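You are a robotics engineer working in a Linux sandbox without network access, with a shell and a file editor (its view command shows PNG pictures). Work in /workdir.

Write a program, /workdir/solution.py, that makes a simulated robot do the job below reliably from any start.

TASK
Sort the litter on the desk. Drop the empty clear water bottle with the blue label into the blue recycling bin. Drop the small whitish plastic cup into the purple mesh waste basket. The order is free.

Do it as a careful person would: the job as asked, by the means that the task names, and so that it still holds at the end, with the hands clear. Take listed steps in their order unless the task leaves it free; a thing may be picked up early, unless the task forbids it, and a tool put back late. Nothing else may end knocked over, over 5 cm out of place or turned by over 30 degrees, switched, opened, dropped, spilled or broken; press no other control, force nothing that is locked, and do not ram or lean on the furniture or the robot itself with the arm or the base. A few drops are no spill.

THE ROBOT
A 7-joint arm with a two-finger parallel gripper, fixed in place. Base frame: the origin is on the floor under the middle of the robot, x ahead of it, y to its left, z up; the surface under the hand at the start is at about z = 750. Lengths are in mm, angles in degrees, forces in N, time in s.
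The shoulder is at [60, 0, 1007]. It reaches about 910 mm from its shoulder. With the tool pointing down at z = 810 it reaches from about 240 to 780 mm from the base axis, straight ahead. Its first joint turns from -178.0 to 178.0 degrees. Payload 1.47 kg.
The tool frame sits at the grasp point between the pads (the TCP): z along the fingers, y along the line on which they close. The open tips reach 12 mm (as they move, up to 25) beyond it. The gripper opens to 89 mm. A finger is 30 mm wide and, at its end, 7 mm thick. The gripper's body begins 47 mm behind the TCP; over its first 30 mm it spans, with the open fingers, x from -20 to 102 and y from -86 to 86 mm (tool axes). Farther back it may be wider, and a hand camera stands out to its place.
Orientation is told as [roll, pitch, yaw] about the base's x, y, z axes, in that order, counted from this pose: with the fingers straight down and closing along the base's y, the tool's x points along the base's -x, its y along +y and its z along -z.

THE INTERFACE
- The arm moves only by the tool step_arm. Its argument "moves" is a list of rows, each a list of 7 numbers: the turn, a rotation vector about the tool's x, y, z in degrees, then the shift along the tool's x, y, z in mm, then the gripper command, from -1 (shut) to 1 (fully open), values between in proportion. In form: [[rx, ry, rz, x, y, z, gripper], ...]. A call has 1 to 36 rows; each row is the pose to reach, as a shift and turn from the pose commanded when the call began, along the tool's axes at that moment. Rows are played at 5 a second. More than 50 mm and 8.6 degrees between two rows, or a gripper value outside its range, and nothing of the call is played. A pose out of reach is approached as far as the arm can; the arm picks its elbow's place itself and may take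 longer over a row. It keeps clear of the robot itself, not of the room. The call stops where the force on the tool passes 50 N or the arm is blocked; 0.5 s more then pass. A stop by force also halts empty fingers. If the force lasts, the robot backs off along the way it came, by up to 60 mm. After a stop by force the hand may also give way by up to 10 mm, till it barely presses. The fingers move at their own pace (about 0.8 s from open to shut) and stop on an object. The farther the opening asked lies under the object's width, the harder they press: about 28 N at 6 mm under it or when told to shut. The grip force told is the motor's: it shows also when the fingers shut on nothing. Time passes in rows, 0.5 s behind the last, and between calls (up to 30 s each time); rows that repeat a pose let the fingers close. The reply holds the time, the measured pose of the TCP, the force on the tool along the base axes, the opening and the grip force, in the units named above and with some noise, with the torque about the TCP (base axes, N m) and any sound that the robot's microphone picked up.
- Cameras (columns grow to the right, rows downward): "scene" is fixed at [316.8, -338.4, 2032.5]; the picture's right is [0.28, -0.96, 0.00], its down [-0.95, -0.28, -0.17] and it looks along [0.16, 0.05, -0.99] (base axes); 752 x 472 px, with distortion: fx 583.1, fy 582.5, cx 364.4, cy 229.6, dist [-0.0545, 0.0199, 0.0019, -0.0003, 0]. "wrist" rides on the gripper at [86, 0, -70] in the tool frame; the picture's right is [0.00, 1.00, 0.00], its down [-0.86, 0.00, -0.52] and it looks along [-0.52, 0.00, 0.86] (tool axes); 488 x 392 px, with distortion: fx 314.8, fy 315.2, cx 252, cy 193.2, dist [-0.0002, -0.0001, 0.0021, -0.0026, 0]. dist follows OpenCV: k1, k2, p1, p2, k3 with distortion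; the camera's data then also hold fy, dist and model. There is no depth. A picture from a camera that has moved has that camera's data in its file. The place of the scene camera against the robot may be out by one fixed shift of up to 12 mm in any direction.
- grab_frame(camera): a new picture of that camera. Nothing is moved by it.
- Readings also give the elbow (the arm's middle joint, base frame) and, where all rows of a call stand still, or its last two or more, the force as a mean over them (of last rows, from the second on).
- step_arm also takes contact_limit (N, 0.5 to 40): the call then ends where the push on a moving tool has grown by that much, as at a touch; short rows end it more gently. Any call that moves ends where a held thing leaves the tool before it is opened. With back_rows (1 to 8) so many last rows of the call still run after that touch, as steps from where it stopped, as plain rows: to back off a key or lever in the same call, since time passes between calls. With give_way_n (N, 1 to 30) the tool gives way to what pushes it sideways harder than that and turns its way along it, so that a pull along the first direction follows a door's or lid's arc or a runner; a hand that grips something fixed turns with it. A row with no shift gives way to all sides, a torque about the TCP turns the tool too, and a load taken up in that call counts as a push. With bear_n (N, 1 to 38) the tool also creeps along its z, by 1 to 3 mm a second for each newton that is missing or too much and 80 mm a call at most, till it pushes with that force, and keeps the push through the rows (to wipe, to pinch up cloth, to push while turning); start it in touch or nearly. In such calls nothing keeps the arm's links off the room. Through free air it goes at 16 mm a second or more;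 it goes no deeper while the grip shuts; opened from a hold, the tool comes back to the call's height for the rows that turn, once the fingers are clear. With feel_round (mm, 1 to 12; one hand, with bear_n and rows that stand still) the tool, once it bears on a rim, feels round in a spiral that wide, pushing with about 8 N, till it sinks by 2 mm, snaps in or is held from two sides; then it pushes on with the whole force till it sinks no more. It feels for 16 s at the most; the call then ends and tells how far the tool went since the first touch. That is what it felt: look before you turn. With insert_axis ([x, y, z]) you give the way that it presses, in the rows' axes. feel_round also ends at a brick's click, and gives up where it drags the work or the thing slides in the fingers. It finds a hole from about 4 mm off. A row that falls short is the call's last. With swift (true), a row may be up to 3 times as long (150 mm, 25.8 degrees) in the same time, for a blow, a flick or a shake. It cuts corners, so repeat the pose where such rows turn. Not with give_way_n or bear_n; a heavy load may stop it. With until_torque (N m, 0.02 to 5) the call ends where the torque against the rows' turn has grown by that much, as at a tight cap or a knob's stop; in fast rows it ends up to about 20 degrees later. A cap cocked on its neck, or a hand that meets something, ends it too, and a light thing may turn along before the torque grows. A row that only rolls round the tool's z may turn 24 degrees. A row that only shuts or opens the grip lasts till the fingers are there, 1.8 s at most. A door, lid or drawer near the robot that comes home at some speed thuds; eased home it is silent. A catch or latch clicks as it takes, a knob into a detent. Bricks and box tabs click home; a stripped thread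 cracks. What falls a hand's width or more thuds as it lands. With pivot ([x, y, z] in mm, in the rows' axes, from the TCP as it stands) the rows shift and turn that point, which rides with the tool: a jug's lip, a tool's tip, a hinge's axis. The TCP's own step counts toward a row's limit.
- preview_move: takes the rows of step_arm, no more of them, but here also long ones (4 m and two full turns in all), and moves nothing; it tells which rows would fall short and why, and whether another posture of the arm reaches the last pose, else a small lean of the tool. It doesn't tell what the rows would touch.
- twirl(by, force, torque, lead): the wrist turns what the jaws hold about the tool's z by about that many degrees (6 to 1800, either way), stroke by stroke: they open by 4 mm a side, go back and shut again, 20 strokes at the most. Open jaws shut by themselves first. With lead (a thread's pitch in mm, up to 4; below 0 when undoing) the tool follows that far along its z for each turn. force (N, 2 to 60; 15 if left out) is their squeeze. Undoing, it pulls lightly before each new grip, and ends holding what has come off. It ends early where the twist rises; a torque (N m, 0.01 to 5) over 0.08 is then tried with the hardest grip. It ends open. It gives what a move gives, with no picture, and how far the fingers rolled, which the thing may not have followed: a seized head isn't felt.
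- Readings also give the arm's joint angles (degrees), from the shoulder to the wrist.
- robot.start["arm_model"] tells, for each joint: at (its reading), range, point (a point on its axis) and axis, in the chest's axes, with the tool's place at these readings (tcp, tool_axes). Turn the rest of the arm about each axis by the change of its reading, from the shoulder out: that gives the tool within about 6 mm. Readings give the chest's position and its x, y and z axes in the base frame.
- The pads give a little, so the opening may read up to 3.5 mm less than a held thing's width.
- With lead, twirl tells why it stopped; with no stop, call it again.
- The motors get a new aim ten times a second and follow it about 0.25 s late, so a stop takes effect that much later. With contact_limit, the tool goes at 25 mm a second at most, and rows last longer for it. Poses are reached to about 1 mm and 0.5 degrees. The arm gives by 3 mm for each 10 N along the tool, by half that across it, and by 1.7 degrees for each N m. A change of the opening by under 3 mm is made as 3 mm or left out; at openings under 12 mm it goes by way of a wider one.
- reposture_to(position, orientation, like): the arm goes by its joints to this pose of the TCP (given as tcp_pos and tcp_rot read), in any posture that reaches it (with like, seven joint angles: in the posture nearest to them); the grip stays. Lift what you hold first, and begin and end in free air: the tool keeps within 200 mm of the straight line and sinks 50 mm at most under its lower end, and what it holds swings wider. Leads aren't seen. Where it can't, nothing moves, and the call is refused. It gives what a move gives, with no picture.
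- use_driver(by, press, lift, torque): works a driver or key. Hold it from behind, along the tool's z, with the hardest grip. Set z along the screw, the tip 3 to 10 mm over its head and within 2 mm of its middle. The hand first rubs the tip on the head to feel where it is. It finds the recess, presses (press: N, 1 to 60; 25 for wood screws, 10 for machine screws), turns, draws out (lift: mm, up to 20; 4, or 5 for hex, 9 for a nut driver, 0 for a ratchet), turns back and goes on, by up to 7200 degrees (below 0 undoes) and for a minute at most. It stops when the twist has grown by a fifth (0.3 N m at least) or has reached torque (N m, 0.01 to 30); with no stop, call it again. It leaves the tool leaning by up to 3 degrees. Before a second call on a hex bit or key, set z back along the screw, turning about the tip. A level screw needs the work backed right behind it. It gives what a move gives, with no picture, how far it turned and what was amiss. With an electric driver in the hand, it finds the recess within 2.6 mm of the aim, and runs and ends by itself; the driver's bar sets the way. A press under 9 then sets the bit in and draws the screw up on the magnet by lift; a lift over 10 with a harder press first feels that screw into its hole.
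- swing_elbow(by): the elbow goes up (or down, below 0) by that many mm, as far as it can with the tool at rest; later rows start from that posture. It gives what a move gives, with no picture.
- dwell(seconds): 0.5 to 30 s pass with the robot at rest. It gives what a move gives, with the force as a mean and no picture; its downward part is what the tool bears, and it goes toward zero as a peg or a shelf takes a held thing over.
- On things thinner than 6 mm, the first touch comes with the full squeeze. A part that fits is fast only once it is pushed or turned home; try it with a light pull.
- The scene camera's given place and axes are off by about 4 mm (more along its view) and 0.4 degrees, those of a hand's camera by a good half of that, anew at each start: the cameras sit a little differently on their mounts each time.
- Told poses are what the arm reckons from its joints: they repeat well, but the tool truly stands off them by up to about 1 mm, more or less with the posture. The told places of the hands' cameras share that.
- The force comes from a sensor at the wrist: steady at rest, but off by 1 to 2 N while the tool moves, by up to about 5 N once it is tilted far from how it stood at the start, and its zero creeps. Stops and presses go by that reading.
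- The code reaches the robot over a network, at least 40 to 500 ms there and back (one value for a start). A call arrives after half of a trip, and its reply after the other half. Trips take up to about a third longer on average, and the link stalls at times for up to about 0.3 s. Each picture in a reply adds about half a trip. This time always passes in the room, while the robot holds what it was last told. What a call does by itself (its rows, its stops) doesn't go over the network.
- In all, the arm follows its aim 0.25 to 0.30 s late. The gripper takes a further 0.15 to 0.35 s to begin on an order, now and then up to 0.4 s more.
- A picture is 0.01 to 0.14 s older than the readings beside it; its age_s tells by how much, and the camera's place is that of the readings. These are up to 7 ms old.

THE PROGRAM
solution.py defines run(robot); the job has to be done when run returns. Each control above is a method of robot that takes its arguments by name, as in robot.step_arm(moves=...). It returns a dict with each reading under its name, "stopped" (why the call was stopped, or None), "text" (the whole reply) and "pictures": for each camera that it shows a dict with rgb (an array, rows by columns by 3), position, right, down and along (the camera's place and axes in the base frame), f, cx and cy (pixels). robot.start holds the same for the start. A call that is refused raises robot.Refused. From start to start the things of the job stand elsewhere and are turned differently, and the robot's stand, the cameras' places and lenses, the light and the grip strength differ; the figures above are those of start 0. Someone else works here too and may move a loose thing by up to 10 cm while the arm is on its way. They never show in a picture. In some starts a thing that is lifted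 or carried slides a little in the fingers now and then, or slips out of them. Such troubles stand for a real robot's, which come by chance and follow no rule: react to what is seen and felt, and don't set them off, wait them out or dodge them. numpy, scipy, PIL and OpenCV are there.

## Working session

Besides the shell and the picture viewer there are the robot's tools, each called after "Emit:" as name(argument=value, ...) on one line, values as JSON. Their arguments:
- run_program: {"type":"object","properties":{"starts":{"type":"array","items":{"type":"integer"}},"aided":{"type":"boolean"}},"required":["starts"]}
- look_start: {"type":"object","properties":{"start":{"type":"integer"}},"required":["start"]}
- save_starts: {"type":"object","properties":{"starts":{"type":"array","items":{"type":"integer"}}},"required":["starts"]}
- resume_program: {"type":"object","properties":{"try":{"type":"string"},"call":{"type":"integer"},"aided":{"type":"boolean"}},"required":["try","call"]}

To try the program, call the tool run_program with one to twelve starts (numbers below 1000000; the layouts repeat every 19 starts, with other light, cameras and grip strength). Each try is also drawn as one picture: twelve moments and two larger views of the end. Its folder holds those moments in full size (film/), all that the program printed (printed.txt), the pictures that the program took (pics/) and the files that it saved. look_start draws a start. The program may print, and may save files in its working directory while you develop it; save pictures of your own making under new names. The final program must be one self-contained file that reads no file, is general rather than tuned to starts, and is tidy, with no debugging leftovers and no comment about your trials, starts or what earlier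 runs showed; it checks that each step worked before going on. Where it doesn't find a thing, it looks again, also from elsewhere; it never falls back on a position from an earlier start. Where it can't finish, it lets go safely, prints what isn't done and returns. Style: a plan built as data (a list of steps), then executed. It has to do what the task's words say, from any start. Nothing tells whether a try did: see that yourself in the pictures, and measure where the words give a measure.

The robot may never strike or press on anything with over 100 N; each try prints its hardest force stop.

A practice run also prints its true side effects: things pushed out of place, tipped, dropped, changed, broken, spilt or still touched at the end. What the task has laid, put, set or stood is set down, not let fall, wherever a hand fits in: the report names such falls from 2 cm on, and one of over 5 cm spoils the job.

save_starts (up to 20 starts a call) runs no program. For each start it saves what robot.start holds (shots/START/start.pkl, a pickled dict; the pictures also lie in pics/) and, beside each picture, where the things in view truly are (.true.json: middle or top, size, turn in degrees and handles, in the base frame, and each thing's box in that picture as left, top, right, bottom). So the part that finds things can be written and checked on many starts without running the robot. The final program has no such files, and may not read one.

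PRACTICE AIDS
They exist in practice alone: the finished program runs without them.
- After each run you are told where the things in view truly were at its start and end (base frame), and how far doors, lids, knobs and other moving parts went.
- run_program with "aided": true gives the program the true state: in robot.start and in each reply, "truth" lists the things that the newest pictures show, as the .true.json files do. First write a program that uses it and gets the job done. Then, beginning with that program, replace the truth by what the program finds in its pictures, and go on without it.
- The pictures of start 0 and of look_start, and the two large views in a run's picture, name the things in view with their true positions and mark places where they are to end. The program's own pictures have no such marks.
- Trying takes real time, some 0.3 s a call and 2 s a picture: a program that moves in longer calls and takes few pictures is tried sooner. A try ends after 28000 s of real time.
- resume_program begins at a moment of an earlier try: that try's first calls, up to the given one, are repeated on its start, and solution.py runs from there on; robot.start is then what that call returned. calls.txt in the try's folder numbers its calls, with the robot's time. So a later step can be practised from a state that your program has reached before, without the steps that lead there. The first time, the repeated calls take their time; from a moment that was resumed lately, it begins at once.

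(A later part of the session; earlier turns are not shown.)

Emit:
run_program(starts=[1,17,18,4], aided=true)

```text
start 1: the program ran to its end; ended at 569 s after 305 calls; force stops 0; side effects: none; picture: runs/013_start1/film.png
truly, at the start (base frame, mm): empty water bottle middle [660.0, 219.0, 781.0], turned 89.0 degrees; recycling bin middle [491.0, -268.0, 885.0], turned -162.0 degrees; plastic cup middle [430.0, 249.0, 790.0], turned -149.0 degrees; waste basket middle [607.0, -559.0, 872.0], turned -176.0 degrees
truly, at the end (base frame, mm): empty water bottle middle [500.0, -278.0, 852.0], turned -111.0 degrees; recycling bin middle [491.0, -268.0, 885.0], turned -162.0 degrees; plastic cup middle [616.0, -579.0, 783.0], turned -126.0 degrees; waste basket middle [607.0, -559.0, 872.0], turned -176.0 degrees
truly, parts that move: small power strip switch turns from -12 (shut) to 12 (open) degrees: 12 at the start, 12 to 12 on the way, 12 at the end; modem power button slides from 0 (shut) to 2 (open) mm: -0 at the start, -0 to -0 on the way, -0 at the end; fan rotor turns from 0 (shut) to 360 (open) degrees: -0 at the start, -0 to -0 on the way, -0 at the end; fan head turns from -6 (shut) to 35 (open) degrees: -0.3 at the start, -0.3 to -0.3 on the way, -0.3 at the end; fan speed dial turns from 0 (shut) to 90 (open) degrees: 0 at the start, 0 to 0 on the way, 0 at the end; fan clip lever turns from 0 (shut) to 26 (open) degrees: -0 at the start, -0 to -0 on the way, -0 at the end
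lift (plastic cup): injected
lift (plastic cup): injected
lift (plastic cup): injected
lift (plastic cup): injected
lift (water bottle): injected
lift (water bottle): injected
Done: dropped the plastic cup into the waste basket.
Done: dropped the water bottle into the recycling bin.

start 17: the program ran to its end; ended at 496 s after 292 calls; force stops 0; side effects: none; picture: runs/013_start17/film.png
truly, at the start (base frame, mm): empty water bottle middle [710.0, 169.0, 781.0], turned 89.0 degrees; recycling bin middle [610.0, -311.0, 885.0], turned -4.0 degrees; plastic cup middle [389.0, -28.0, 790.0], turned -56.0 degrees; waste basket middle [587.0, -627.0, 872.0], turned -18.0 degrees
truly, at the end (base frame, mm): empty water bottle middle [548.0, -271.0, 853.0], turned 17.0 degrees; recycling bin middle [534.0, -264.0, 885.0], turned -4.0 degrees; plastic cup middle [604.0, -635.0, 781.0], turned 61.0 degrees; waste basket middle [587.0, -627.0, 872.0], turned -18.0 degrees
truly, parts that move: small power strip switch turns from -12 (shut) to 12 (open) degrees: 12 at the start, 12 to 12 on the way, 12 at the end; fan rotor turns from 0 (shut) to 360 (open) degrees: -0 at the start, -0 to -0 on the way, -0 at the end; fan head turns from -6 (shut) to 35 (open) degrees: -0.3 at the start, -0.3 to -0.3 on the way, -0.3 at the end; fan speed dial turns from 0 (shut) to 90 (open) degrees: 0 at the start, 0 to 0 on the way, 0 at the end; fan clip lever turns from 0 (shut) to 26 (open) degrees: -0 at the start, -0 to -0 on the way, -0 at the end; modem power button slides from 0 (shut) to 2 (open) mm: -0 at the start, -0 to -0 on the way, -0 at the end
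lift (plastic cup): injected
lift (plastic cup): it slipped out of the fingers
lift (plastic cup): injected
lift (plastic cup): injected
lift (water bottle): injected
lift (water bottle): injected
Done: dropped the plastic cup into the waste basket.
Done: dropped the water bottle into the recycling bin.

start 18: the program ran to its end; ended at 994 s after 639 calls; force stops 0; side effects: none; picture: runs/013_start18/film.png
truly, at the start (base frame, mm): empty water bottle middle [610.0, 169.0, 781.0], turned 89.0 degrees; recycling bin middle [491.0, -256.0, 885.0], turned -171.0 degrees; plastic cup middle [388.0, 159.0, 790.0], turned 45.0 degrees; waste basket middle [524.0, -519.0, 872.0], turned 0.0 degrees
truly, at the end (base frame, mm): empty water bottle middle [639.0, 243.0, 781.0], turned -89.0 degrees; recycling bin middle [491.0, -256.0, 885.0], turned -171.0 degrees; plastic cup middle [556.0, -514.0, 783.0], turned -16.0 degrees; waste basket middle [524.0, -519.0, 872.0], turned 0.0 degrees
truly, parts that move: small power strip switch turns from -12 (shut) to 12 (open) degrees: 12 at the start, 12 to 12 on the way, 12 at the end; modem power button slides from 0 (shut) to 2 (open) mm: -0 at the start, -0 to -0 on the way, -0 at the end; fan rotor turns from 0 (shut) to 360 (open) degrees: -0 at the start, -0 to -0 on the way, -0 at the end; fan head turns from -6 (shut) to 35 (open) degrees: -0.3 at the start, -0.3 to -0.3 on the way, -0.3 at the end; fan speed dial turns from 0 (shut) to 90 (open) degrees: 0 at the start, 0 to 0 on the way, 0 at the end; fan clip lever turns from 0 (shut) to 26 (open) degrees: -0 at the start, -0 to -0 on the way, -0 at the end
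lift (plastic cup): injected
lift (plastic cup): injected
lift (plastic cup): injected
lift (plastic cup): injected
lift (water bottle): injected
find (water bottle): the water bottle is nowhere to be seen
find (water bottle): the water bottle is nowhere to be seen
find (water bottle): the water bottle is nowhere to be seen
find (water bottle): the water bottle is nowhere to be seen
find (water bottle): the water bottle is nowhere to be seen
find (water bottle): the water bottle is nowhere to be seen
find (water bottle): the water bottle is nowhere to be seen
find (water bottle): the water bottle is nowhere to be seen
find (water bottle): the water bottle is nowhere to be seen
find (water bottle): the water bottle is nowhere to be seen
find (water bottle): the water bottle is nowhere to be seen
find (water bottle): the water bottle is nowhere to be seen
find (water bottle): the water bottle is nowhere to be seen
find (water bottle): the water bottle is nowhere to be seen
Done: dropped the plastic cup into the waste basket.
NOT DONE: could not get the water bottle into the recycling bin.

start 4: the program ran to its end; ended at 916 s after 640 calls; force stops 0; side effects: none; picture: runs/013_start4/film.png
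truly, at the start (base frame, mm): empty water bottle middle [710.0, 169.0, 781.0], turned 89.0 degrees; recycling bin middle [629.0, -242.0, 885.0], turned 88.0 degrees; plastic cup middle [398.0, -149.0, 790.0], turned 91.0 degrees; waste basket middle [645.0, -533.0, 872.0], turned 82.0 degrees
truly, at the end (base frame, mm): empty water bottle middle [761.0, 438.0, 781.0], turned -92.0 degrees; recycling bin middle [629.0, -242.0, 885.0], turned 88.0 degrees; plastic cup middle [661.0, -562.0, 794.0], turned -6.0 degrees; waste basket middle [645.0, -533.0, 872.0], turned 82.0 degrees
truly, parts that move: fan rotor turns from 0 (shut) to 360 (open) degrees: -0 at the start, -0 to -0 on the way, -0 at the end; fan head turns from -6 (shut) to 35 (open) degrees: -0.3 at the start, -0.3 to -0.3 on the way, -0.3 at the end; fan speed dial turns from 0 (shut) to 90 (open) degrees: 0 at the start, 0 to 0 on the way, 0 at the end; fan clip lever turns from 0 (shut) to 26 (open) degrees: -0 at the start, -0 to -0 on the way, -0 at the end; small power strip switch turns from -12 (shut) to 12 (open) degrees: 12 at the start, 12 to 12 on the way, 12 at the end
lift (plastic cup): injected
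lift (plastic cup): it slipped out of the fingers
lift (plastic cup): injected
lift (plastic cup): injected
lift (water bottle): injected
lift (water bottle): injected
find (water bottle): the water bottle is nowhere to be seen
find (water bottle): the water bottle is nowhere to be seen
find (water bottle): the water bottle is nowhere to be seen
find (water bottle): the water bottle is nowhere to be seen
find (water bottle): the water bottle is nowhere to be seen
find (water bottle): the water bottle is nowhere to be seen
find (water bottle): the water bottle is nowhere to be seen
find (water bottle): the water bottle is nowhere to be seen
find (water bottle): the water bottle is nowhere to be seen
find (water bottle): the water bottle is nowhere to be seen
find (water bottle): the water bottle is nowhere to be seen
find (water bottle): the water bottle is nowhere to be seen
find (water bottle): the water bottle is nowhere to be seen
Done: dropped the plastic cup into the waste basket.
NOT DONE: could not get the water bottle into the recycling bin.
```

```bash
cd /workdir; ls runs | tail -20; wc -l dev/src/*.py; cat dev/build.sh
```

```text
009_start1
009_start6
010_start1
010_start18
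010_start4
010_start7
011_start16
011_start2
011_start8
011_start9
012_start11
012_start12
012_start14
012_start15
012_start2
012_start5
013_start1
013_start17
013_start18
013_start4
  103 dev/src/1_things.py
  194 dev/src/2_seeing.py
  153 dev/src/3_arm.py
  111 dev/src/4_choice.py
  103 dev/src/5_robot.py
  199 dev/src/6_job.py
   61 dev/src/7_plan.py
   46 dev/src/9_dev.py
   15 dev/src/drop_test.py
  985 total
cd /workdir; cat dev/src/[1-7]_*.py > dev/final.py
if [ "$1" = final ]; then cp dev/final.py solution.py; else cat dev/final.py dev/src/9_dev.py $1 > solution.py; fi
```

```bash
cd /workdir; cat dev/src/1_things.py dev/src/2*.py dev/src/3*.py
```

```text
"""Sort the litter on a desk: the cup into the waste basket, the bottle into the recycling bin.

Each thing is a body of revolution, found by fitting its outline and colour to the wrist
camera's pictures. Grasps and drops are chosen among many candidates by the room that they
leave for the hand and the arm. Units are mm, degrees, N and s, in the robot's base frame.
"""
from contextlib import suppress
from dataclasses import dataclass, replace
from typing import Callable

import cv2
import numpy as np
from scipy.spatial.transform import Rotation

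DESK = 750.0
UP = np.array([0.0, 0.0, 1.0])


class Setback(Exception):
    """A step did not work."""


def unit(vectors):
    return vectors / np.maximum(np.linalg.norm(vectors, axis=-1, keepdims=True), 1e-9)


def combinations(*values):
    """Every combination of the given values, one to a row."""
    return np.stack(np.meshgrid(*values, indexing="ij"), -1).reshape(-1, len(values)).astype(float)


# ---------------------------------------------------------------- the things


@dataclass(frozen=True)
class Kind:
    """A body of revolution. Circles are given as (place along the axis, radius)."""

    name: str
    colour: str
    profile: tuple  # circles that make up its wall
    rims: tuple     # circles seen as an edge all round
    bands: tuple    # circles seen as an edge on the near side only
    marks: tuple    # circles that show its colour
    rests: tuple    # how it can rest, likeliest first: (height of its origin, slope of its axis)


CUP = Kind("plastic cup", "pale", profile=((-40, 22), (40, 33)),
           rims=((40, 33.4), (-40, 22)), bands=(), marks=((-40, 18), (-15, 12)),
           rests=((40, 90), (27.3, 7.8), (40, -90)))
BOTTLE = Kind("water bottle", "blue",
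              profile=((-140, 31), (-75, 31), (-55, 28), (-30, 31.5), (30, 31.5), (42, 28),
                       (55, 21), (63, 14), (70, 15.5), (84, 15.5)),
              rims=(), bands=((-27, 31.5), (27, 31.5), (70, 15.5), (84, 15.5)),
              marks=((-12, 18), (12, 18)), rests=((31.5, 0),))
BIN = Kind("recycling bin", "blue", profile=((0, 98), (270, 120)),
           rims=((270, 119),), bands=(), marks=((270, 108), (270, 60)), rests=((0, 90),))
BASKET = Kind("waste basket", "purple", profile=((0, 78), (243, 110)),
              rims=((243, 110),), bands=(), marks=((243, 104), (243, 98)), rests=((0, 90),))
CONTAINERS = (BIN, BASKET)


@dataclass(frozen=True)
class Body:
    """A thing in its place."""

    kind: Kind
    origin: np.ndarray
    axis: np.ndarray

    @property
    def rest(self):
        return min(self.kind.rests, key=lambda rest: abs(np.sin(np.radians(rest[1])) - self.axis[2]))

    def circles(self, circles, count=16):
        """Points on some of its circles."""
        u = unit(np.cross(self.axis, [0.48, 0.6, 0.64]))
        angle = np.linspace(0, 2 * np.pi, count, endpoint=False)[:, None]
        spokes = np.cos(angle) * u + np.sin(angle) * np.cross(self.axis, u)
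        return np.vstack([self.origin + s * self.axis + r * spokes for s, r in circles])

    def surface(self):
        places, radii = np.array(self.kind.profile, float).T
        s = np.union1d(places, np.arange(places[0], places[-1], 30))
        return self.circles(zip(s, np.interp(s, places, radii)))

    def distance(self, points):
        """From the points to its wall; a container is hollow, anything else solid."""
        places, radii = np.array(self.kind.profile, float).T
        s = (points - self.origin) @ self.axis
        side = np.linalg.norm(points - self.origin - s[..., None] * self.axis, axis=-1)
        side -= np.interp(s, places, radii)
        if self.kind in CONTAINERS:
            side = np.abs(side) - 4
        end = np.maximum(s - places[-1], places[0] - s)
        outside = np.hypot(np.maximum(side, 0), np.maximum(end, 0))
        return outside + np.minimum(np.maximum(side, end), 0)

    def gap(self, other):
        """How far it is from another sighting of the same thing, at its worse end."""
        return max(np.linalg.norm(self.origin - other.origin + s * (self.axis - other.axis))
                   for s in (-40, 40))


# ---------------------------------------------------------------- seeing

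DESK_AREA = ((220, 820), (-780, 480))
LEAST_FIT, CLEAR_FIT = 0.3, 0.55


def log_colours(picture):
    return np.log(cv2.GaussianBlur(np.asarray(picture, np.float32), (0, 0), 1.2) + 4)


def desk_colour(pictures):
    """The colour of the desk, which fills the brighter half of the pictures."""
    pixels = np.vstack([log_colours(picture["rgb"]).reshape(-1, 3) for picture in pictures])
    return np.median(pixels[pixels[:, 1] > np.median(pixels[:, 1])], axis=0)


def edge_directions(rgb):
    """The doubled angle of the edge at each pixel, as a vector that is short where in doubt."""
    grey = np.sqrt(rgb.mean(axis=2) + 10)
    detail = cv2.GaussianBlur(grey, (0, 0), 1.3) - cv2.GaussianBlur(grey, (0, 0), 5)
    dx, dy = (cv2.Sobel(detail, cv2.CV_32F, *order, scale=1 / 8) for order in ((1, 0), (0, 1)))
    tensor = np.dstack([dy * dy - dx * dx, -2 * dx * dy, dx * dx + dy * dy])
    tensor = cv2.GaussianBlur(tensor, (0, 0), 1.4)
    grain = np.percentile(tensor[..., 2], 30)
    return tensor[..., :2] / (tensor[..., 2:] + grain + 3e-5)


class View:
    """A picture, reduced to its edge directions and colours."""

    def __init__(self, picture, white, covers):
        self.eye = np.array(picture["position"], float)
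        self.axes = np.array([picture["right"], picture["down"], picture["along"]], float)
        self.lens = np.array([[picture["f"], 0, picture["cx"]],
                              [0, picture.get("fy", picture["f"]), picture["cy"]], [0, 0, 1]])
        rgb = cv2.undistort(np.asarray(picture["rgb"], np.float32), self.lens,
                            np.array(picture.get("dist", [0.0] * 5), float))
        red, green, blue = np.moveaxis(log_colours(rgb) - white, 2, 0)
        warm, cool = red - green, blue - green
        self.colours = {
            "blue": cool - warm > 0.6,
            "purple": (warm + cool > 0.17) & (warm > 0.03) & (cool > 0.06) & (warm < 0.4),
            "grey": (warm + cool < 0.17) & (cool - warm < 0.6) & (green > -2.0),
            "pale": (np.abs(warm) < 0.16) & (np.abs(cool) < 0.16) & (green > -1.0)}
        self.edges = edge_directions(rgb)
        self.open = np.zeros(rgb.shape[:2], np.float32)
        self.open[6:-6, 6:-6] = 1
        for points in covers:
            self.open *= 1 - self.region(points)

    def project(self, points):
        seen = (points - self.eye) @ (self.lens @ self.axes).T
        return (seen[..., :2] / np.maximum(seen[..., 2:], 1)).astype(np.float32)

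    def region(self, points):
        """The pixels that the hull of the points covers."""
        mask = np.zeros(self.edges.shape[:2], np.uint8)
        ahead = points[(points - self.eye) @ self.axes[2] > 5]
        if len(ahead) > 2:
            cv2.fillConvexPoly(mask, cv2.convexHull(self.project(ahead).astype(np.int32)), 1)
        return mask

    def on_body(self, origins, axes, s, r, angle):
        """Pixels of points on many bodies, with the angle counted from the side facing the eye."""
        across = unit(np.cross(axes, self.eye - origins))
        frames = np.stack([axes, np.cross(across, axes), across], 1)
        local = np.stack(np.broadcast_arrays(s, r * np.cos(angle), r * np.sin(angle)), -1)
        return self.project(origins[:, None] + local @ frames)

    def colour_votes(self, kind, origins, axes, unhidden):
        """For each placing: how many of its marks show its colour, and how many are in view."""
        s, r, angle = np.array([(*mark, a) for mark in kind.marks for a in np.arange(6) * np.pi / 3]).T
        layers = np.dstack([self.colours[kind.colour] * unhidden, unhidden])
        return cv2.remap(layers, self.on_body(origins, axes, s, r, angle), None, cv2.INTER_LINEAR).sum(1)

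    def outline(self, kind, origins, axes):
        """For each placing: the ends of short pieces of its outline, and which of them exist."""
        rise = np.sum((self.eye - origins) * axes, 1, keepdims=True)
        away = np.linalg.norm(self.eye - origins - rise * axes, axis=1, keepdims=True) + 1e-6
        parts = []
        for s, r in kind.rims + kind.bands:
            angle = np.linspace(0, 2 * np.pi, int(r / 2) + 14)
            pixels = self.on_body(origins, axes, s, r, angle)
            shown = (np.cos((angle[1:] + angle[:-1]) / 2) > r / away) | ((s, r) in kind.rims)
            parts.append((pixels[:, :-1], pixels[:, 1:], shown))
        for (s0, r0), (s1, r1) in zip(kind.profile, kind.profile[1:]):
            grazing = (r0 + (r1 - r0) / (s1 - s0) * (rise - s0)) / away
            s, r = np.linspace((s0, r0), (s1, r1), int(min((s1 - s0) / 14, 6)) + 2).T
            for side in (-1, 1):
                pixels = self.on_body(origins, axes, s, r, side * np.arccos(np.clip(grazing, -1, 1)))
                parts.append((pixels[:, :-1], pixels[:, 1:], (np.abs(grazing) < 1) & (s[1:] > s0)))
        return [np.concatenate(part, 1) for part in zip(*parts)]

    def edge_votes(self, kind, origins, axes, unhidden):
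        """For each placing: the length of outline that edges follow, in view, and in all."""
        starts, ends, shown = self.outline(kind, origins, axes)
        layers = np.dstack([self.edges * unhidden[..., None], unhidden])
        found = cv2.remap(layers, (starts + ends) / 2, None, cv2.INTER_LINEAR)
        dx, dy = np.moveaxis(ends - starts, 2, 0)
        length = np.hypot(dx, dy) + 1e-6
        along = (found[..., 0] * (dx * dx - dy * dy) + found[..., 1] * 2 * dx * dy) / length
        followed, in_view, whole = ((v * shown).sum(1) for v in (along, found[..., 2] * length, length))
        return np.stack([followed, in_view], 1) / whole[:, None]


class Search:
    """A search for one thing in some views, leaving out the other things that are known.

    The backdrop is an earlier search that had the thing itself left out as well: whatever fits
    there is clutter.
    """

    def __init__(self, kind, views, others=(), backdrop=None):
        self.kind, self.views, self.others, self.backdrop = kind, views, list(others), backdrop
        self.masks = [view.open.copy() for view in views]
        if kind not in CONTAINERS:
            for view, mask in zip(views, self.masks):
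                for body in self.others:
                    mask *= 1 - view.region(body.surface())

    def placings(self, trials, rest):
        """Origins and axes for rows of (x, y, heading)."""
        heading, slope = np.radians(trials[:, 2]), np.radians(rest[1])
        origins = np.column_stack([trials[:, :2], np.full(len(trials), DESK + rest[0])])
        axes = np.cos(slope) * np.column_stack([np.cos(heading), np.sin(heading), 0 * heading])
        return origins, axes + np.sin(slope) * UP

    def votes(self, count, trials, rest):
        """One kind of votes, summed over the views."""
        batches = [self.placings(batch, rest) for batch in np.array_split(trials, len(trials) // 3000 + 1)]
        return np.vstack([sum(count(view, self.kind, *batch, mask)
                              for view, mask in zip(self.views, self.masks)) for batch in batches]).T

    def colour_share(self, trials, rest):
        coloured, in_view = self.votes(View.colour_votes, trials, rest)
        return coloured / np.maximum(in_view, 4)

    def fit(self, trials, rest):
        """How well each trial agrees with the views, from 0 to 1. Little in view counts for less."""
        followed, in_view = self.votes(View.edge_votes, trials, rest)
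        agreement = followed / np.maximum(in_view + 0.1 * len(self.views), 0.75)
        fits = agreement * np.minimum(self.colour_share(trials, rest) + 0.2, 1)
        hopeful = fits > 0.15
        if self.backdrop is not None and hopeful.any():
            fits[hopeful] -= 1.5 * np.maximum(self.backdrop.fit(trials[hopeful], rest) - 0.08, 0)
        return fits

    def best_resting(self, rest, area, step, ruled_out):
        """The best placing that rests in a given way: on a coarse grid, then on finer ones."""
        turn = 0 if abs(rest[1]) == 90 else 12
        step *= 1.5 if turn else 1
        places = combinations(*(np.arange(low, high + 1, step) for low, high in area), [0])
        free = self.colour_share(places, rest) > 0.55
        taken = [(body.origin, body.kind.profile[0][1] + 20) for body in self.others]
        for centre, radius in taken + [(origin, 25) for origin in ruled_out]:
            free &= np.linalg.norm(places[:, :2] - centre[:2], axis=1) > radius
        if not free.any():
            return 0.0, None
        trials = (places[free, None] + combinations([0], [0], np.arange(0, 360, turn or 360))).reshape(-1, 3)
        nudges = combinations(*[(-1, 0, 1)] * 3) * (step, step, turn)
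        for scale in (0.5, 0.25, 0.25, 0.12, 0.06):
            fits = self.fit(trials, rest)
            leaders = trials[np.argsort(-fits)[:40]]
            trials = np.unique((leaders[:, None] + scale * nudges).reshape(-1, 3), axis=0)
        origins, axes = self.placings(leaders, rest)
        return fits.max(), Body(self.kind, origins[0], axes[0])

    def best(self, area, step, ruled_out=(), rests=None):
        """The thing as it is best seen in the area, or None. A less likely rest must fit better."""
        to_beat, best_body = LEAST_FIT, None
        for rest in rests or self.kind.rests:
            fit, body = self.best_resting(rest, area, step, ruled_out)
            if fit > to_beat:
                to_beat, best_body = fit + 0.05, body
            if fit > (LEAST_FIT if self.backdrop is None else CLEAR_FIT):
                break
            to_beat = max(to_beat, LEAST_FIT + 0.08)
        return best_body


def area_round(body):
    return [(centre - 130, centre + 130) for centre in body.origin[:2]]


def holds_something(container, view):
    """Whether a grey patch, too big for a hole in a mesh, shows through the container's mouth."""
    height, radius = container.kind.profile[-1]
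    mouth = view.region(container.circles([(height, radius - 15)], 32)) * (view.open > 0)
    pixels_per_mm = view.lens[0, 0] / np.linalg.norm(view.eye - container.origin - 60 * UP)
    disc = cv2.getStructuringElement(cv2.MORPH_ELLIPSE, (int(26 * pixels_per_mm),) * 2)
    patches = cv2.morphologyEx(mouth * view.colours["grey"], cv2.MORPH_OPEN, disc)
    return patches.sum() / pixels_per_mm ** 2 > 800


# ---------------------------------------------------------------- the arm's geometry
# A pose is (x, y, z, lean, roll, spin). At zero angles the fingers point down and the camera is
# on the side away from the robot; lean tips the fingers outward, roll tips them sideways.

SHOULDER = np.array([60.0, 0.0, 1007.0])
WRIST_BEHIND, WRIST_ASIDE, WRIST_REACH = 247.0, 76.0, 625.0
FULL_OPEN = 89.0
FINGERS_DOWN = np.diag([1.0, -1.0, -1.0])
READING_ZERO = np.diag([-1.0, 1.0, -1.0])
PALM_BOXES = (((-22, 22), (-86, 86), (-110, -47)), ((-65, 40), (-60, 60), (-150, -85)),
              ((40, 115), (-28, 28), (-125, -50)))
# Balls round the forearm, as (back from the wrist, along the wrist's axis, radius), and round
# the last link, as (back from the TCP, radius).
FOREARM_BALLS = np.array([(350, 0, 60), (280, 0, 48), (230, 0, 48), (180, 0, 48), (140, -25, 42),
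                          (105, -55, 36), (70, -75, 33), (35, -82, 33), (0, -75, 40),
                          (0, -35, 42), (0, 0, 46)], float)
FLANGE_BALLS = np.array([(150, 44), (200, 44), (250, 44)], float)


def box_points(*spans):
    return combinations(*(np.linspace(low, high, int(abs(high - low) / 25) + 2) for low, high in spans))


PALM = np.vstack([box_points(*box) for box in PALM_BOXES])


def finger_points(opening, side):
    inner, tip = side * opening / 2, 25 - 13 * (opening / FULL_OPEN) ** 2
    return np.vstack([box_points((-15, 15), (inner, inner + side * 8), (-25, tip)),
                      box_points((-18, 18), (inner, inner + side * 28), (-47, -25))])


def hand_points(opening):
    return np.vstack([PALM, finger_points(opening, -1), finger_points(opening, 1)])


def cylindrical(poses):
    """The poses with (x, y) given as (distance from the shoulder, azimuth)."""
    x, y = poses[..., :1] - SHOULDER[0], poses[..., 1:2]
    return np.concatenate([np.hypot(x, y), np.degrees(np.arctan2(y, x)), poses[..., 2:]], -1)


def cartesian(poses):
    poses = np.asarray(poses, float)
    radius, azimuth = poses[..., :1], np.radians(poses[..., 1:2])
    return np.concatenate([SHOULDER[0] + radius * np.cos(azimuth), radius * np.sin(azimuth), poses[..., 2:]], -1)


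def facing(positions):
    return Rotation.from_rotvec(cylindrical(positions)[:, 1:2] * UP, degrees=True)


def frames_of(poses):
    """The tool's axes, as columns, for each pose."""
    turn = Rotation.from_euler("YXZ", poses[:, 3:] * (-1, 1, 1), degrees=True)
    return (facing(poses) * turn).as_matrix() @ FINGERS_DOWN


def poses_of(positions, frames):
    turn = facing(positions).inv() * Rotation.from_matrix(frames @ FINGERS_DOWN)
    return np.hstack([positions, turn.as_euler("YXZ", degrees=True) * (-1, 1, 1)])


def placed(points, positions, frames):
    """Points of the tool's frame in the base frame, for each place of the tool."""
    return positions[:, None] + points @ frames.transpose(0, 2, 1)


def between(starts, goals, count):
    """Even steps from poses to poses, swinging round the shoulder."""
    return cartesian(np.linspace(cylindrical(starts), cylindrical(goals), count + 1)[1:])


def at_height(poses, height):
    """The poses at another height, leaning out more where they would be out of reach."""
    poses = np.array(poses, float)
    poses[..., 2] = height
    radius, rise = cylindrical(poses)[..., 0], poses[..., 2] - SHOULDER[2]
    while True:
        sin, cos = np.sin(np.radians(poses[..., 3])), np.cos(np.radians(poses[..., 3]))
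        stretch = np.hypot(radius - WRIST_BEHIND * sin - WRIST_ASIDE * cos,
                           rise + WRIST_BEHIND * cos - WRIST_ASIDE * sin)
        short = (stretch > WRIST_REACH) & (poses[..., 3] < 75)
        if not short.any():
            return poses
        poses[..., 3] += short


class Kinematics:
    """The arm's joint model, for many postures at once."""

    def __init__(self, start):
        model, chest = start["arm_model"], np.array(start["chest axes"], float)
        origin = np.array(start["chest position"], float)
        self.zero = np.array(model["at"], float)
        self.limits = np.array(model["range"], float).T + [[5], [-5]]
        self.points = origin + np.array(model["point"]) @ chest
        self.axes = unit(np.array(model["axis"]) @ chest)
        self.tcp = origin + np.array(model["tcp"]) @ chest
        self.tool = (np.array(model["tool_axes"]) @ chest).T

    def forward(self, joints):
        """Each joint's point and axis, and the tool's position and frame."""
        turn, shift = np.tile(np.eye(3), (len(joints), 1, 1)), np.zeros((len(joints), 3))
        points, axes = [], []
        for point, axis, angle in zip(self.points, self.axes, (joints - self.zero).T):
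            points.append(turn @ point + shift)
            axes.append(turn @ axis)
            turn = turn @ Rotation.from_rotvec(angle[:, None] * axis, degrees=True).as_matrix()
            shift = points[-1] - turn @ point
        return np.stack(points, 1), np.stack(axes, 1), turn @ self.tcp + shift, turn @ self.tool

    def inverse(self, poses, joints, rounds):
        """The nearest postures that reach the poses, and by how much they miss."""
        frames, lever = frames_of(poses), 300.0
        for _ in range(rounds):
            points, axes, tcp, tool = self.forward(joints)
            twist = Rotation.from_matrix(frames @ tool.transpose(0, 2, 1)).as_rotvec()
            error = np.hstack([poses[:, :3] - tcp, lever * twist])
            rates = np.concatenate([np.cross(axes, tcp[:, None] - points), lever * axes], 2)
            damped = rates.transpose(0, 2, 1) @ rates + 100 * np.eye(6)
            change = np.degrees(rates @ np.linalg.solve(damped, error[..., None]))[..., 0]
            change /= np.maximum(np.abs(change).max(1, keepdims=True) / 15, 1)
            joints = np.clip(joints + change, *self.limits)
        return joints, np.linalg.norm(error, axis=1)

    def postures(self, poses, swivel=0.0):
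        """Elbow-up postures for the poses, with the elbow swivelled to the left by some degrees."""
        joints = np.tile([0.0, -10, 0, 90, 0, 70, 0], (len(poses), 1))
        joints[:, 0] = cylindrical(poses)[:, 1] + swivel
        joints[:, 2], joints[:, 6] = -swivel, -poses[:, 5]
        return self.inverse(poses, joints, 25)[0]

    def balls(self, joints, carried):
        """Centres and radii of balls that cover the arm, followed by points that ride with the tool."""
        points, axes, tcp, tool = self.forward(joints)
        forearm = points[:, 4:5] + (FOREARM_BALLS[:, :2] * (-1, 1)) @ axes[:, 4:6]
        flange = tcp[:, None] - FLANGE_BALLS[:, :1] * tool[:, None, :, 2]
        radii = np.concatenate([FOREARM_BALLS[:, 2], FLANGE_BALLS[:, 1], np.zeros(len(carried))])
        return np.concatenate([forearm, flange, placed(carried, tcp, tool)], 1), radii

    def room(self, routes, joints, carried, obstacles):
        """The least gap to the obstacles along each route of poses; -inf if it is out of reach."""
        room = np.full(len(joints), 100.0)
        for poses in np.concatenate([between(a, b, 8) for a, b in zip(routes, routes[1:])]):
            joints, miss = self.inverse(poses, joints, 5)
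            centres, radii = self.balls(joints, carried)
            for body in obstacles:
                room = np.minimum(room, (body.distance(centres) - radii).min(1))
            room[miss > 3] = -np.inf
        return room
```

```bash
cd /workdir; cat dev/src/4*.py dev/src/5*.py
```

```text
# ---------------------------------------------------------------- grasps and drops

SAFE_HEIGHT = 1130.0
STAND_OFF = 52.0
LEAST_ROOM, AMPLE_ROOM = 10.0, 40.0
CUP_TAPER = np.radians(7.0)


@dataclass(frozen=True)
class Grip:
    """How the fingers take a thing: from an opening, through narrower ones, until it is firm."""

    opening: float
    squeeze: tuple
    firm: float


WALL_GRIP = Grip(34.0, (14.0, 4.5, 1.5), 2.5)
CUP_GRIP = Grip(86.0, (64.0, 61.0, 58.0, 55.0, 52.0, 49.0, 46.0), 1.5)
BOTTLE_GRIP = Grip(86.0, (65.0, 56.0, 53.0), 4.0)


def tool_frames(closing, pointing, pitch):
    """Frames from the closing line and the fingers' direction, pitched about that line."""
    pointing = Rotation.from_rotvec(closing * pitch, degrees=True).apply(pointing)
    return np.stack([np.cross(closing, pointing), closing, pointing], -1)


def level_directions(heading):
    return np.hstack([np.cos(np.radians(heading)), np.sin(np.radians(heading)), 0 * heading])


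def wall_grasps(cup):
    """Pinches of a standing cup's wall, which bears a firm grip where the whole cup would crack."""
    heading, side, pitch = combinations(range(0, 360, 15), (-1, 1), range(-30, 31, 15)).T[..., None]
    out = level_directions(heading)
    sin, cos = np.sin(CUP_TAPER), np.cos(CUP_TAPER)
    frames = tool_frames(side * (cos * out - sin * UP), -cos * UP - sin * out, pitch)
    return cup.origin + 36 * UP + 29.5 * out, frames, 0.8 * np.abs(pitch[:, 0])


def top_grasps(cup):
    """Grasps across the foot of a cup that stands upside down."""
    heading, pitch = combinations(range(0, 360, 15), (-15, 0, 15)).T[..., None]
    frames = tool_frames(level_directions(heading), np.tile(-UP, (len(pitch), 1)), pitch)
    return cup.origin + 26 * UP + 0 * pitch, frames, 0.8 * np.abs(pitch[:, 0])


def side_grasps(body, places):
    """Grasps across a lying thing, at places along its axis."""
    place, side, roll, pitch = combinations(places, (-1, 1), range(-20, 21, 10), range(-45, 46, 15)).T[..., None]
    level = unit(body.axis * (1, 1, 0))
    rolled = Rotation.from_rotvec(level * roll, degrees=True)
    frames = tool_frames(side * rolled.apply(np.cross(UP, level)), rolled.apply(-UP), pitch)
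    positions = body.origin + place * body.axis - (2 + 0.15 * np.abs(roll)) * frames[..., 2]
    return positions, frames, (0.4 * np.abs(roll) + 0.15 * np.abs(pitch))[:, 0]


def grasps(body):
    """The grip for a thing, the poses that take it, and how awkward each of them is."""
    if body.kind is BOTTLE:
        grip, (positions, frames, cost) = BOTTLE_GRIP, side_grasps(body, (-12, 10))
    elif body.axis[2] > 0.5:
        grip, (positions, frames, cost) = WALL_GRIP, wall_grasps(body)
    elif body.axis[2] < -0.5:
        grip, (positions, frames, cost) = CUP_GRIP, top_grasps(body)
    else:
        grip, (positions, frames, cost) = CUP_GRIP, side_grasps(body, (-10,))
    poses, palm = poses_of(positions, frames), placed(PALM, positions, frames)
    usable = ((np.abs(poses[:, 5]) < 150) & (body.distance(palm).min(1) > 8)
              & (palm[..., 2].min(1) > DESK + 40)
              & (placed(hand_points(grip.opening), positions, frames)[..., 2].min(1) > DESK + 3))
    return grip, poses[usable], (cost + 0.06 * np.abs(poses[:, 5]))[usable]


def standing_off(poses):
    """The poses drawn back along the fingers."""
    frames = frames_of(poses)
    back = poses_of(poses[:, :3] - STAND_OFF * frames[..., 2], frames)
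    return at_height(back, back[:, 2])


def clear_of_rims(poses, load):
    """The poses at the height where the hand and its load pass over the containers."""
    hang = -placed(load, 0 * poses[:, :3], frames_of(poses))[..., 2].min(1)
    return at_height(poses, np.maximum(SAFE_HEIGHT, DESK + BIN.profile[-1][0] + 45 + hang))


def drops(container, load):
    """Poses that hold the load in the container's mouth, its gap to the rim, and their cost."""
    height, radius = container.kind.profile[-1]
    lean, spin, depth, short = combinations(range(30, 81, 10), (-60, -30, 0, 30, 60), (70, 35, 0), (0, 30)).T
    poses = np.column_stack([np.tile(container.origin, (len(lean), 1)), lean, 0 * lean, spin])
    aims = cartesian(cylindrical(poses) - np.outer(short, np.eye(6)[0]))[:, :2]
    for _ in range(3):
        points = placed(load, poses[:, :3], frames_of(poses))
        poses[:, :2] += aims - (points.min(1) + points.max(1))[:, :2] / 2
        poses[:, 2] += DESK + height - depth - points[..., 2].min(1)
    points = placed(load, poses[:, :3], frames_of(poses))
    gap = radius - np.linalg.norm(points[..., :2] - container.origin[:2], axis=2).max(1)
    return poses, gap, 0.1 * lean + 0.08 * np.abs(spin) - 0.12 * depth + 0.2 * short


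def choose(room, cost, purpose):
    """The candidate with the best balance of room and cost."""
    merit = np.where(room >= LEAST_ROOM, np.minimum(room, AMPLE_ROOM) - cost, -np.inf)
    if not np.isfinite(merit).any():
        raise Setback(f"no room to {purpose}")
    return int(np.argmax(merit))


# ---------------------------------------------------------------- the robot

SPOKES = unit(combinations(*[(-1, 0, 1)] * 3))


class Arm:
    """The robot's controls, with a check after each move."""

    def __init__(self, robot):
        self.robot, self.reading = robot, robot.start
        self.model = Kinematics(robot.start)
        self.opening = FULL_OPEN
        self.load = None  # points on the held thing, in the tool's frame

    @property
    def frame(self):
        return Rotation.from_euler("xyz", self.reading["tcp_rot"], degrees=True).as_matrix() @ READING_ZERO

    @property
    def pose(self):
        return poses_of(np.array([self.reading["tcp_pos"]], float), self.frame[None])[0]

    def starts(self, count):
        """The present pose and posture, as the start of many routes."""
        return np.tile(self.pose, (count, 1)), np.tile(self.reading["joint angles"], (count, 1))

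    def is_at(self, pose):
        turn = Rotation.from_matrix(self.frame.T @ frames_of(pose[None])[0])
        return np.linalg.norm(self.pose[:3] - pose[:3]) < 5 and np.degrees(turn.magnitude()) < 3

    def play(self, turns, shifts, **options):
        """Play rows at the present opening. A held thing is lost once the squeeze on it is gone."""
        rows = np.column_stack([turns, shifts, np.full(len(turns), 2 * self.opening / FULL_OPEN - 1)])
        self.reading = self.robot.step_arm(moves=rows.tolist(), **options)
        stopped = self.reading["stopped"]
        slid = bool(stopped) and "left the tool" in stopped
        if slid:
            self.reading = self.robot.dwell(seconds=1.0)
        if self.load is not None and self.reading["finger_force"] < 0.8:
            self.load = None
            raise Setback("it slipped out of the fingers")
        if stopped and not slid:
            raise Setback(f"the arm was stopped: {stopped}")

    def move(self, goal, pace=40.0, **options):
        """Go to a pose in rows of about so many mm."""
        for _ in range(4):
            pose, frame = self.pose, self.frame
            path = np.linalg.norm(np.diff(between(pose, goal, 50)[:, :3], axis=0), axis=1).max() * 50
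            turn = np.abs(cylindrical(goal) - cylindrical(pose))[[1, 3, 4, 5]].sum()
            rows = between(pose, goal, int(max(path / pace, turn / 7)) + 1)[:36]
            turns = Rotation.from_matrix(frame.T @ frames_of(rows)).as_rotvec(degrees=True)
            self.play(turns, (rows[:, :3] - pose[:3]) @ frame, **options)
            if self.is_at(goal):
                return
        raise Setback("the hand did not reach its pose")

    def set_opening(self, opening):
        self.opening = opening
        self.play(np.zeros((1, 3)), np.zeros((1, 3)))

    def let_go(self, opening):
        self.load = None
        self.set_opening(opening)

    def rise(self):
        """Go straight up to where the hand passes over everything."""
        goal = clear_of_rims(self.pose[None], PALM if self.load is None else self.load)[0]
        if goal[2] > self.pose[2] + 5:
            self.move(goal, pace=30.0)

    def swing_to(self, pose, posture=None):
        """Go to a pose high over the desk, and into a known posture."""
        self.rise()
        posture = self.model.postures(pose[None])[0] if posture is None else posture
        reading = Rotation.from_matrix(frames_of(pose[None])[0] @ READING_ZERO).as_euler("xyz", degrees=True)
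        try:
            self.reading = self.robot.reposture_to(position=pose[:3].tolist(), orientation=reading.tolist(),
                                                   like=posture.tolist())
        except self.robot.Refused:
            self.unwind()
        if not self.is_at(pose):
            self.move(pose)

    def unwind(self):
        """Turn the camera back to the outside, the way that takes the last joint from its limit."""
        if abs(self.pose[5]) > 150:
            way = -np.sign(self.reading["joint angles"][6]) or 1.0
            self.play(np.outer(way * np.arange(8, 81, 8), UP), np.zeros((10, 3)))

    def photograph(self, camera):
        """A picture, with groups of points whose hulls cover what the robot hides in it."""
        width = self.reading["gripper_width"]
        parts = [finger_points(width, side) for side in (-1, 1)]
        parts += [] if self.load is None else [self.load]
        parts += [] if camera == "wrist" else [box_points(*box) for box in PALM_BOXES]
        covers = [self.pose[:3] + (part[:, None] + 3 * SPOKES).reshape(-1, 3) @ self.frame.T for part in parts]
        if camera != "wrist":
            centres, radii = self.model.balls(self.starts(1)[1], np.empty((0, 3)))
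            covers += [centre + (radius + 15) * SPOKES for centre, radius in zip(centres[0], radii)]
        return self.robot.grab_frame(camera=camera)["pictures"][camera], covers
```

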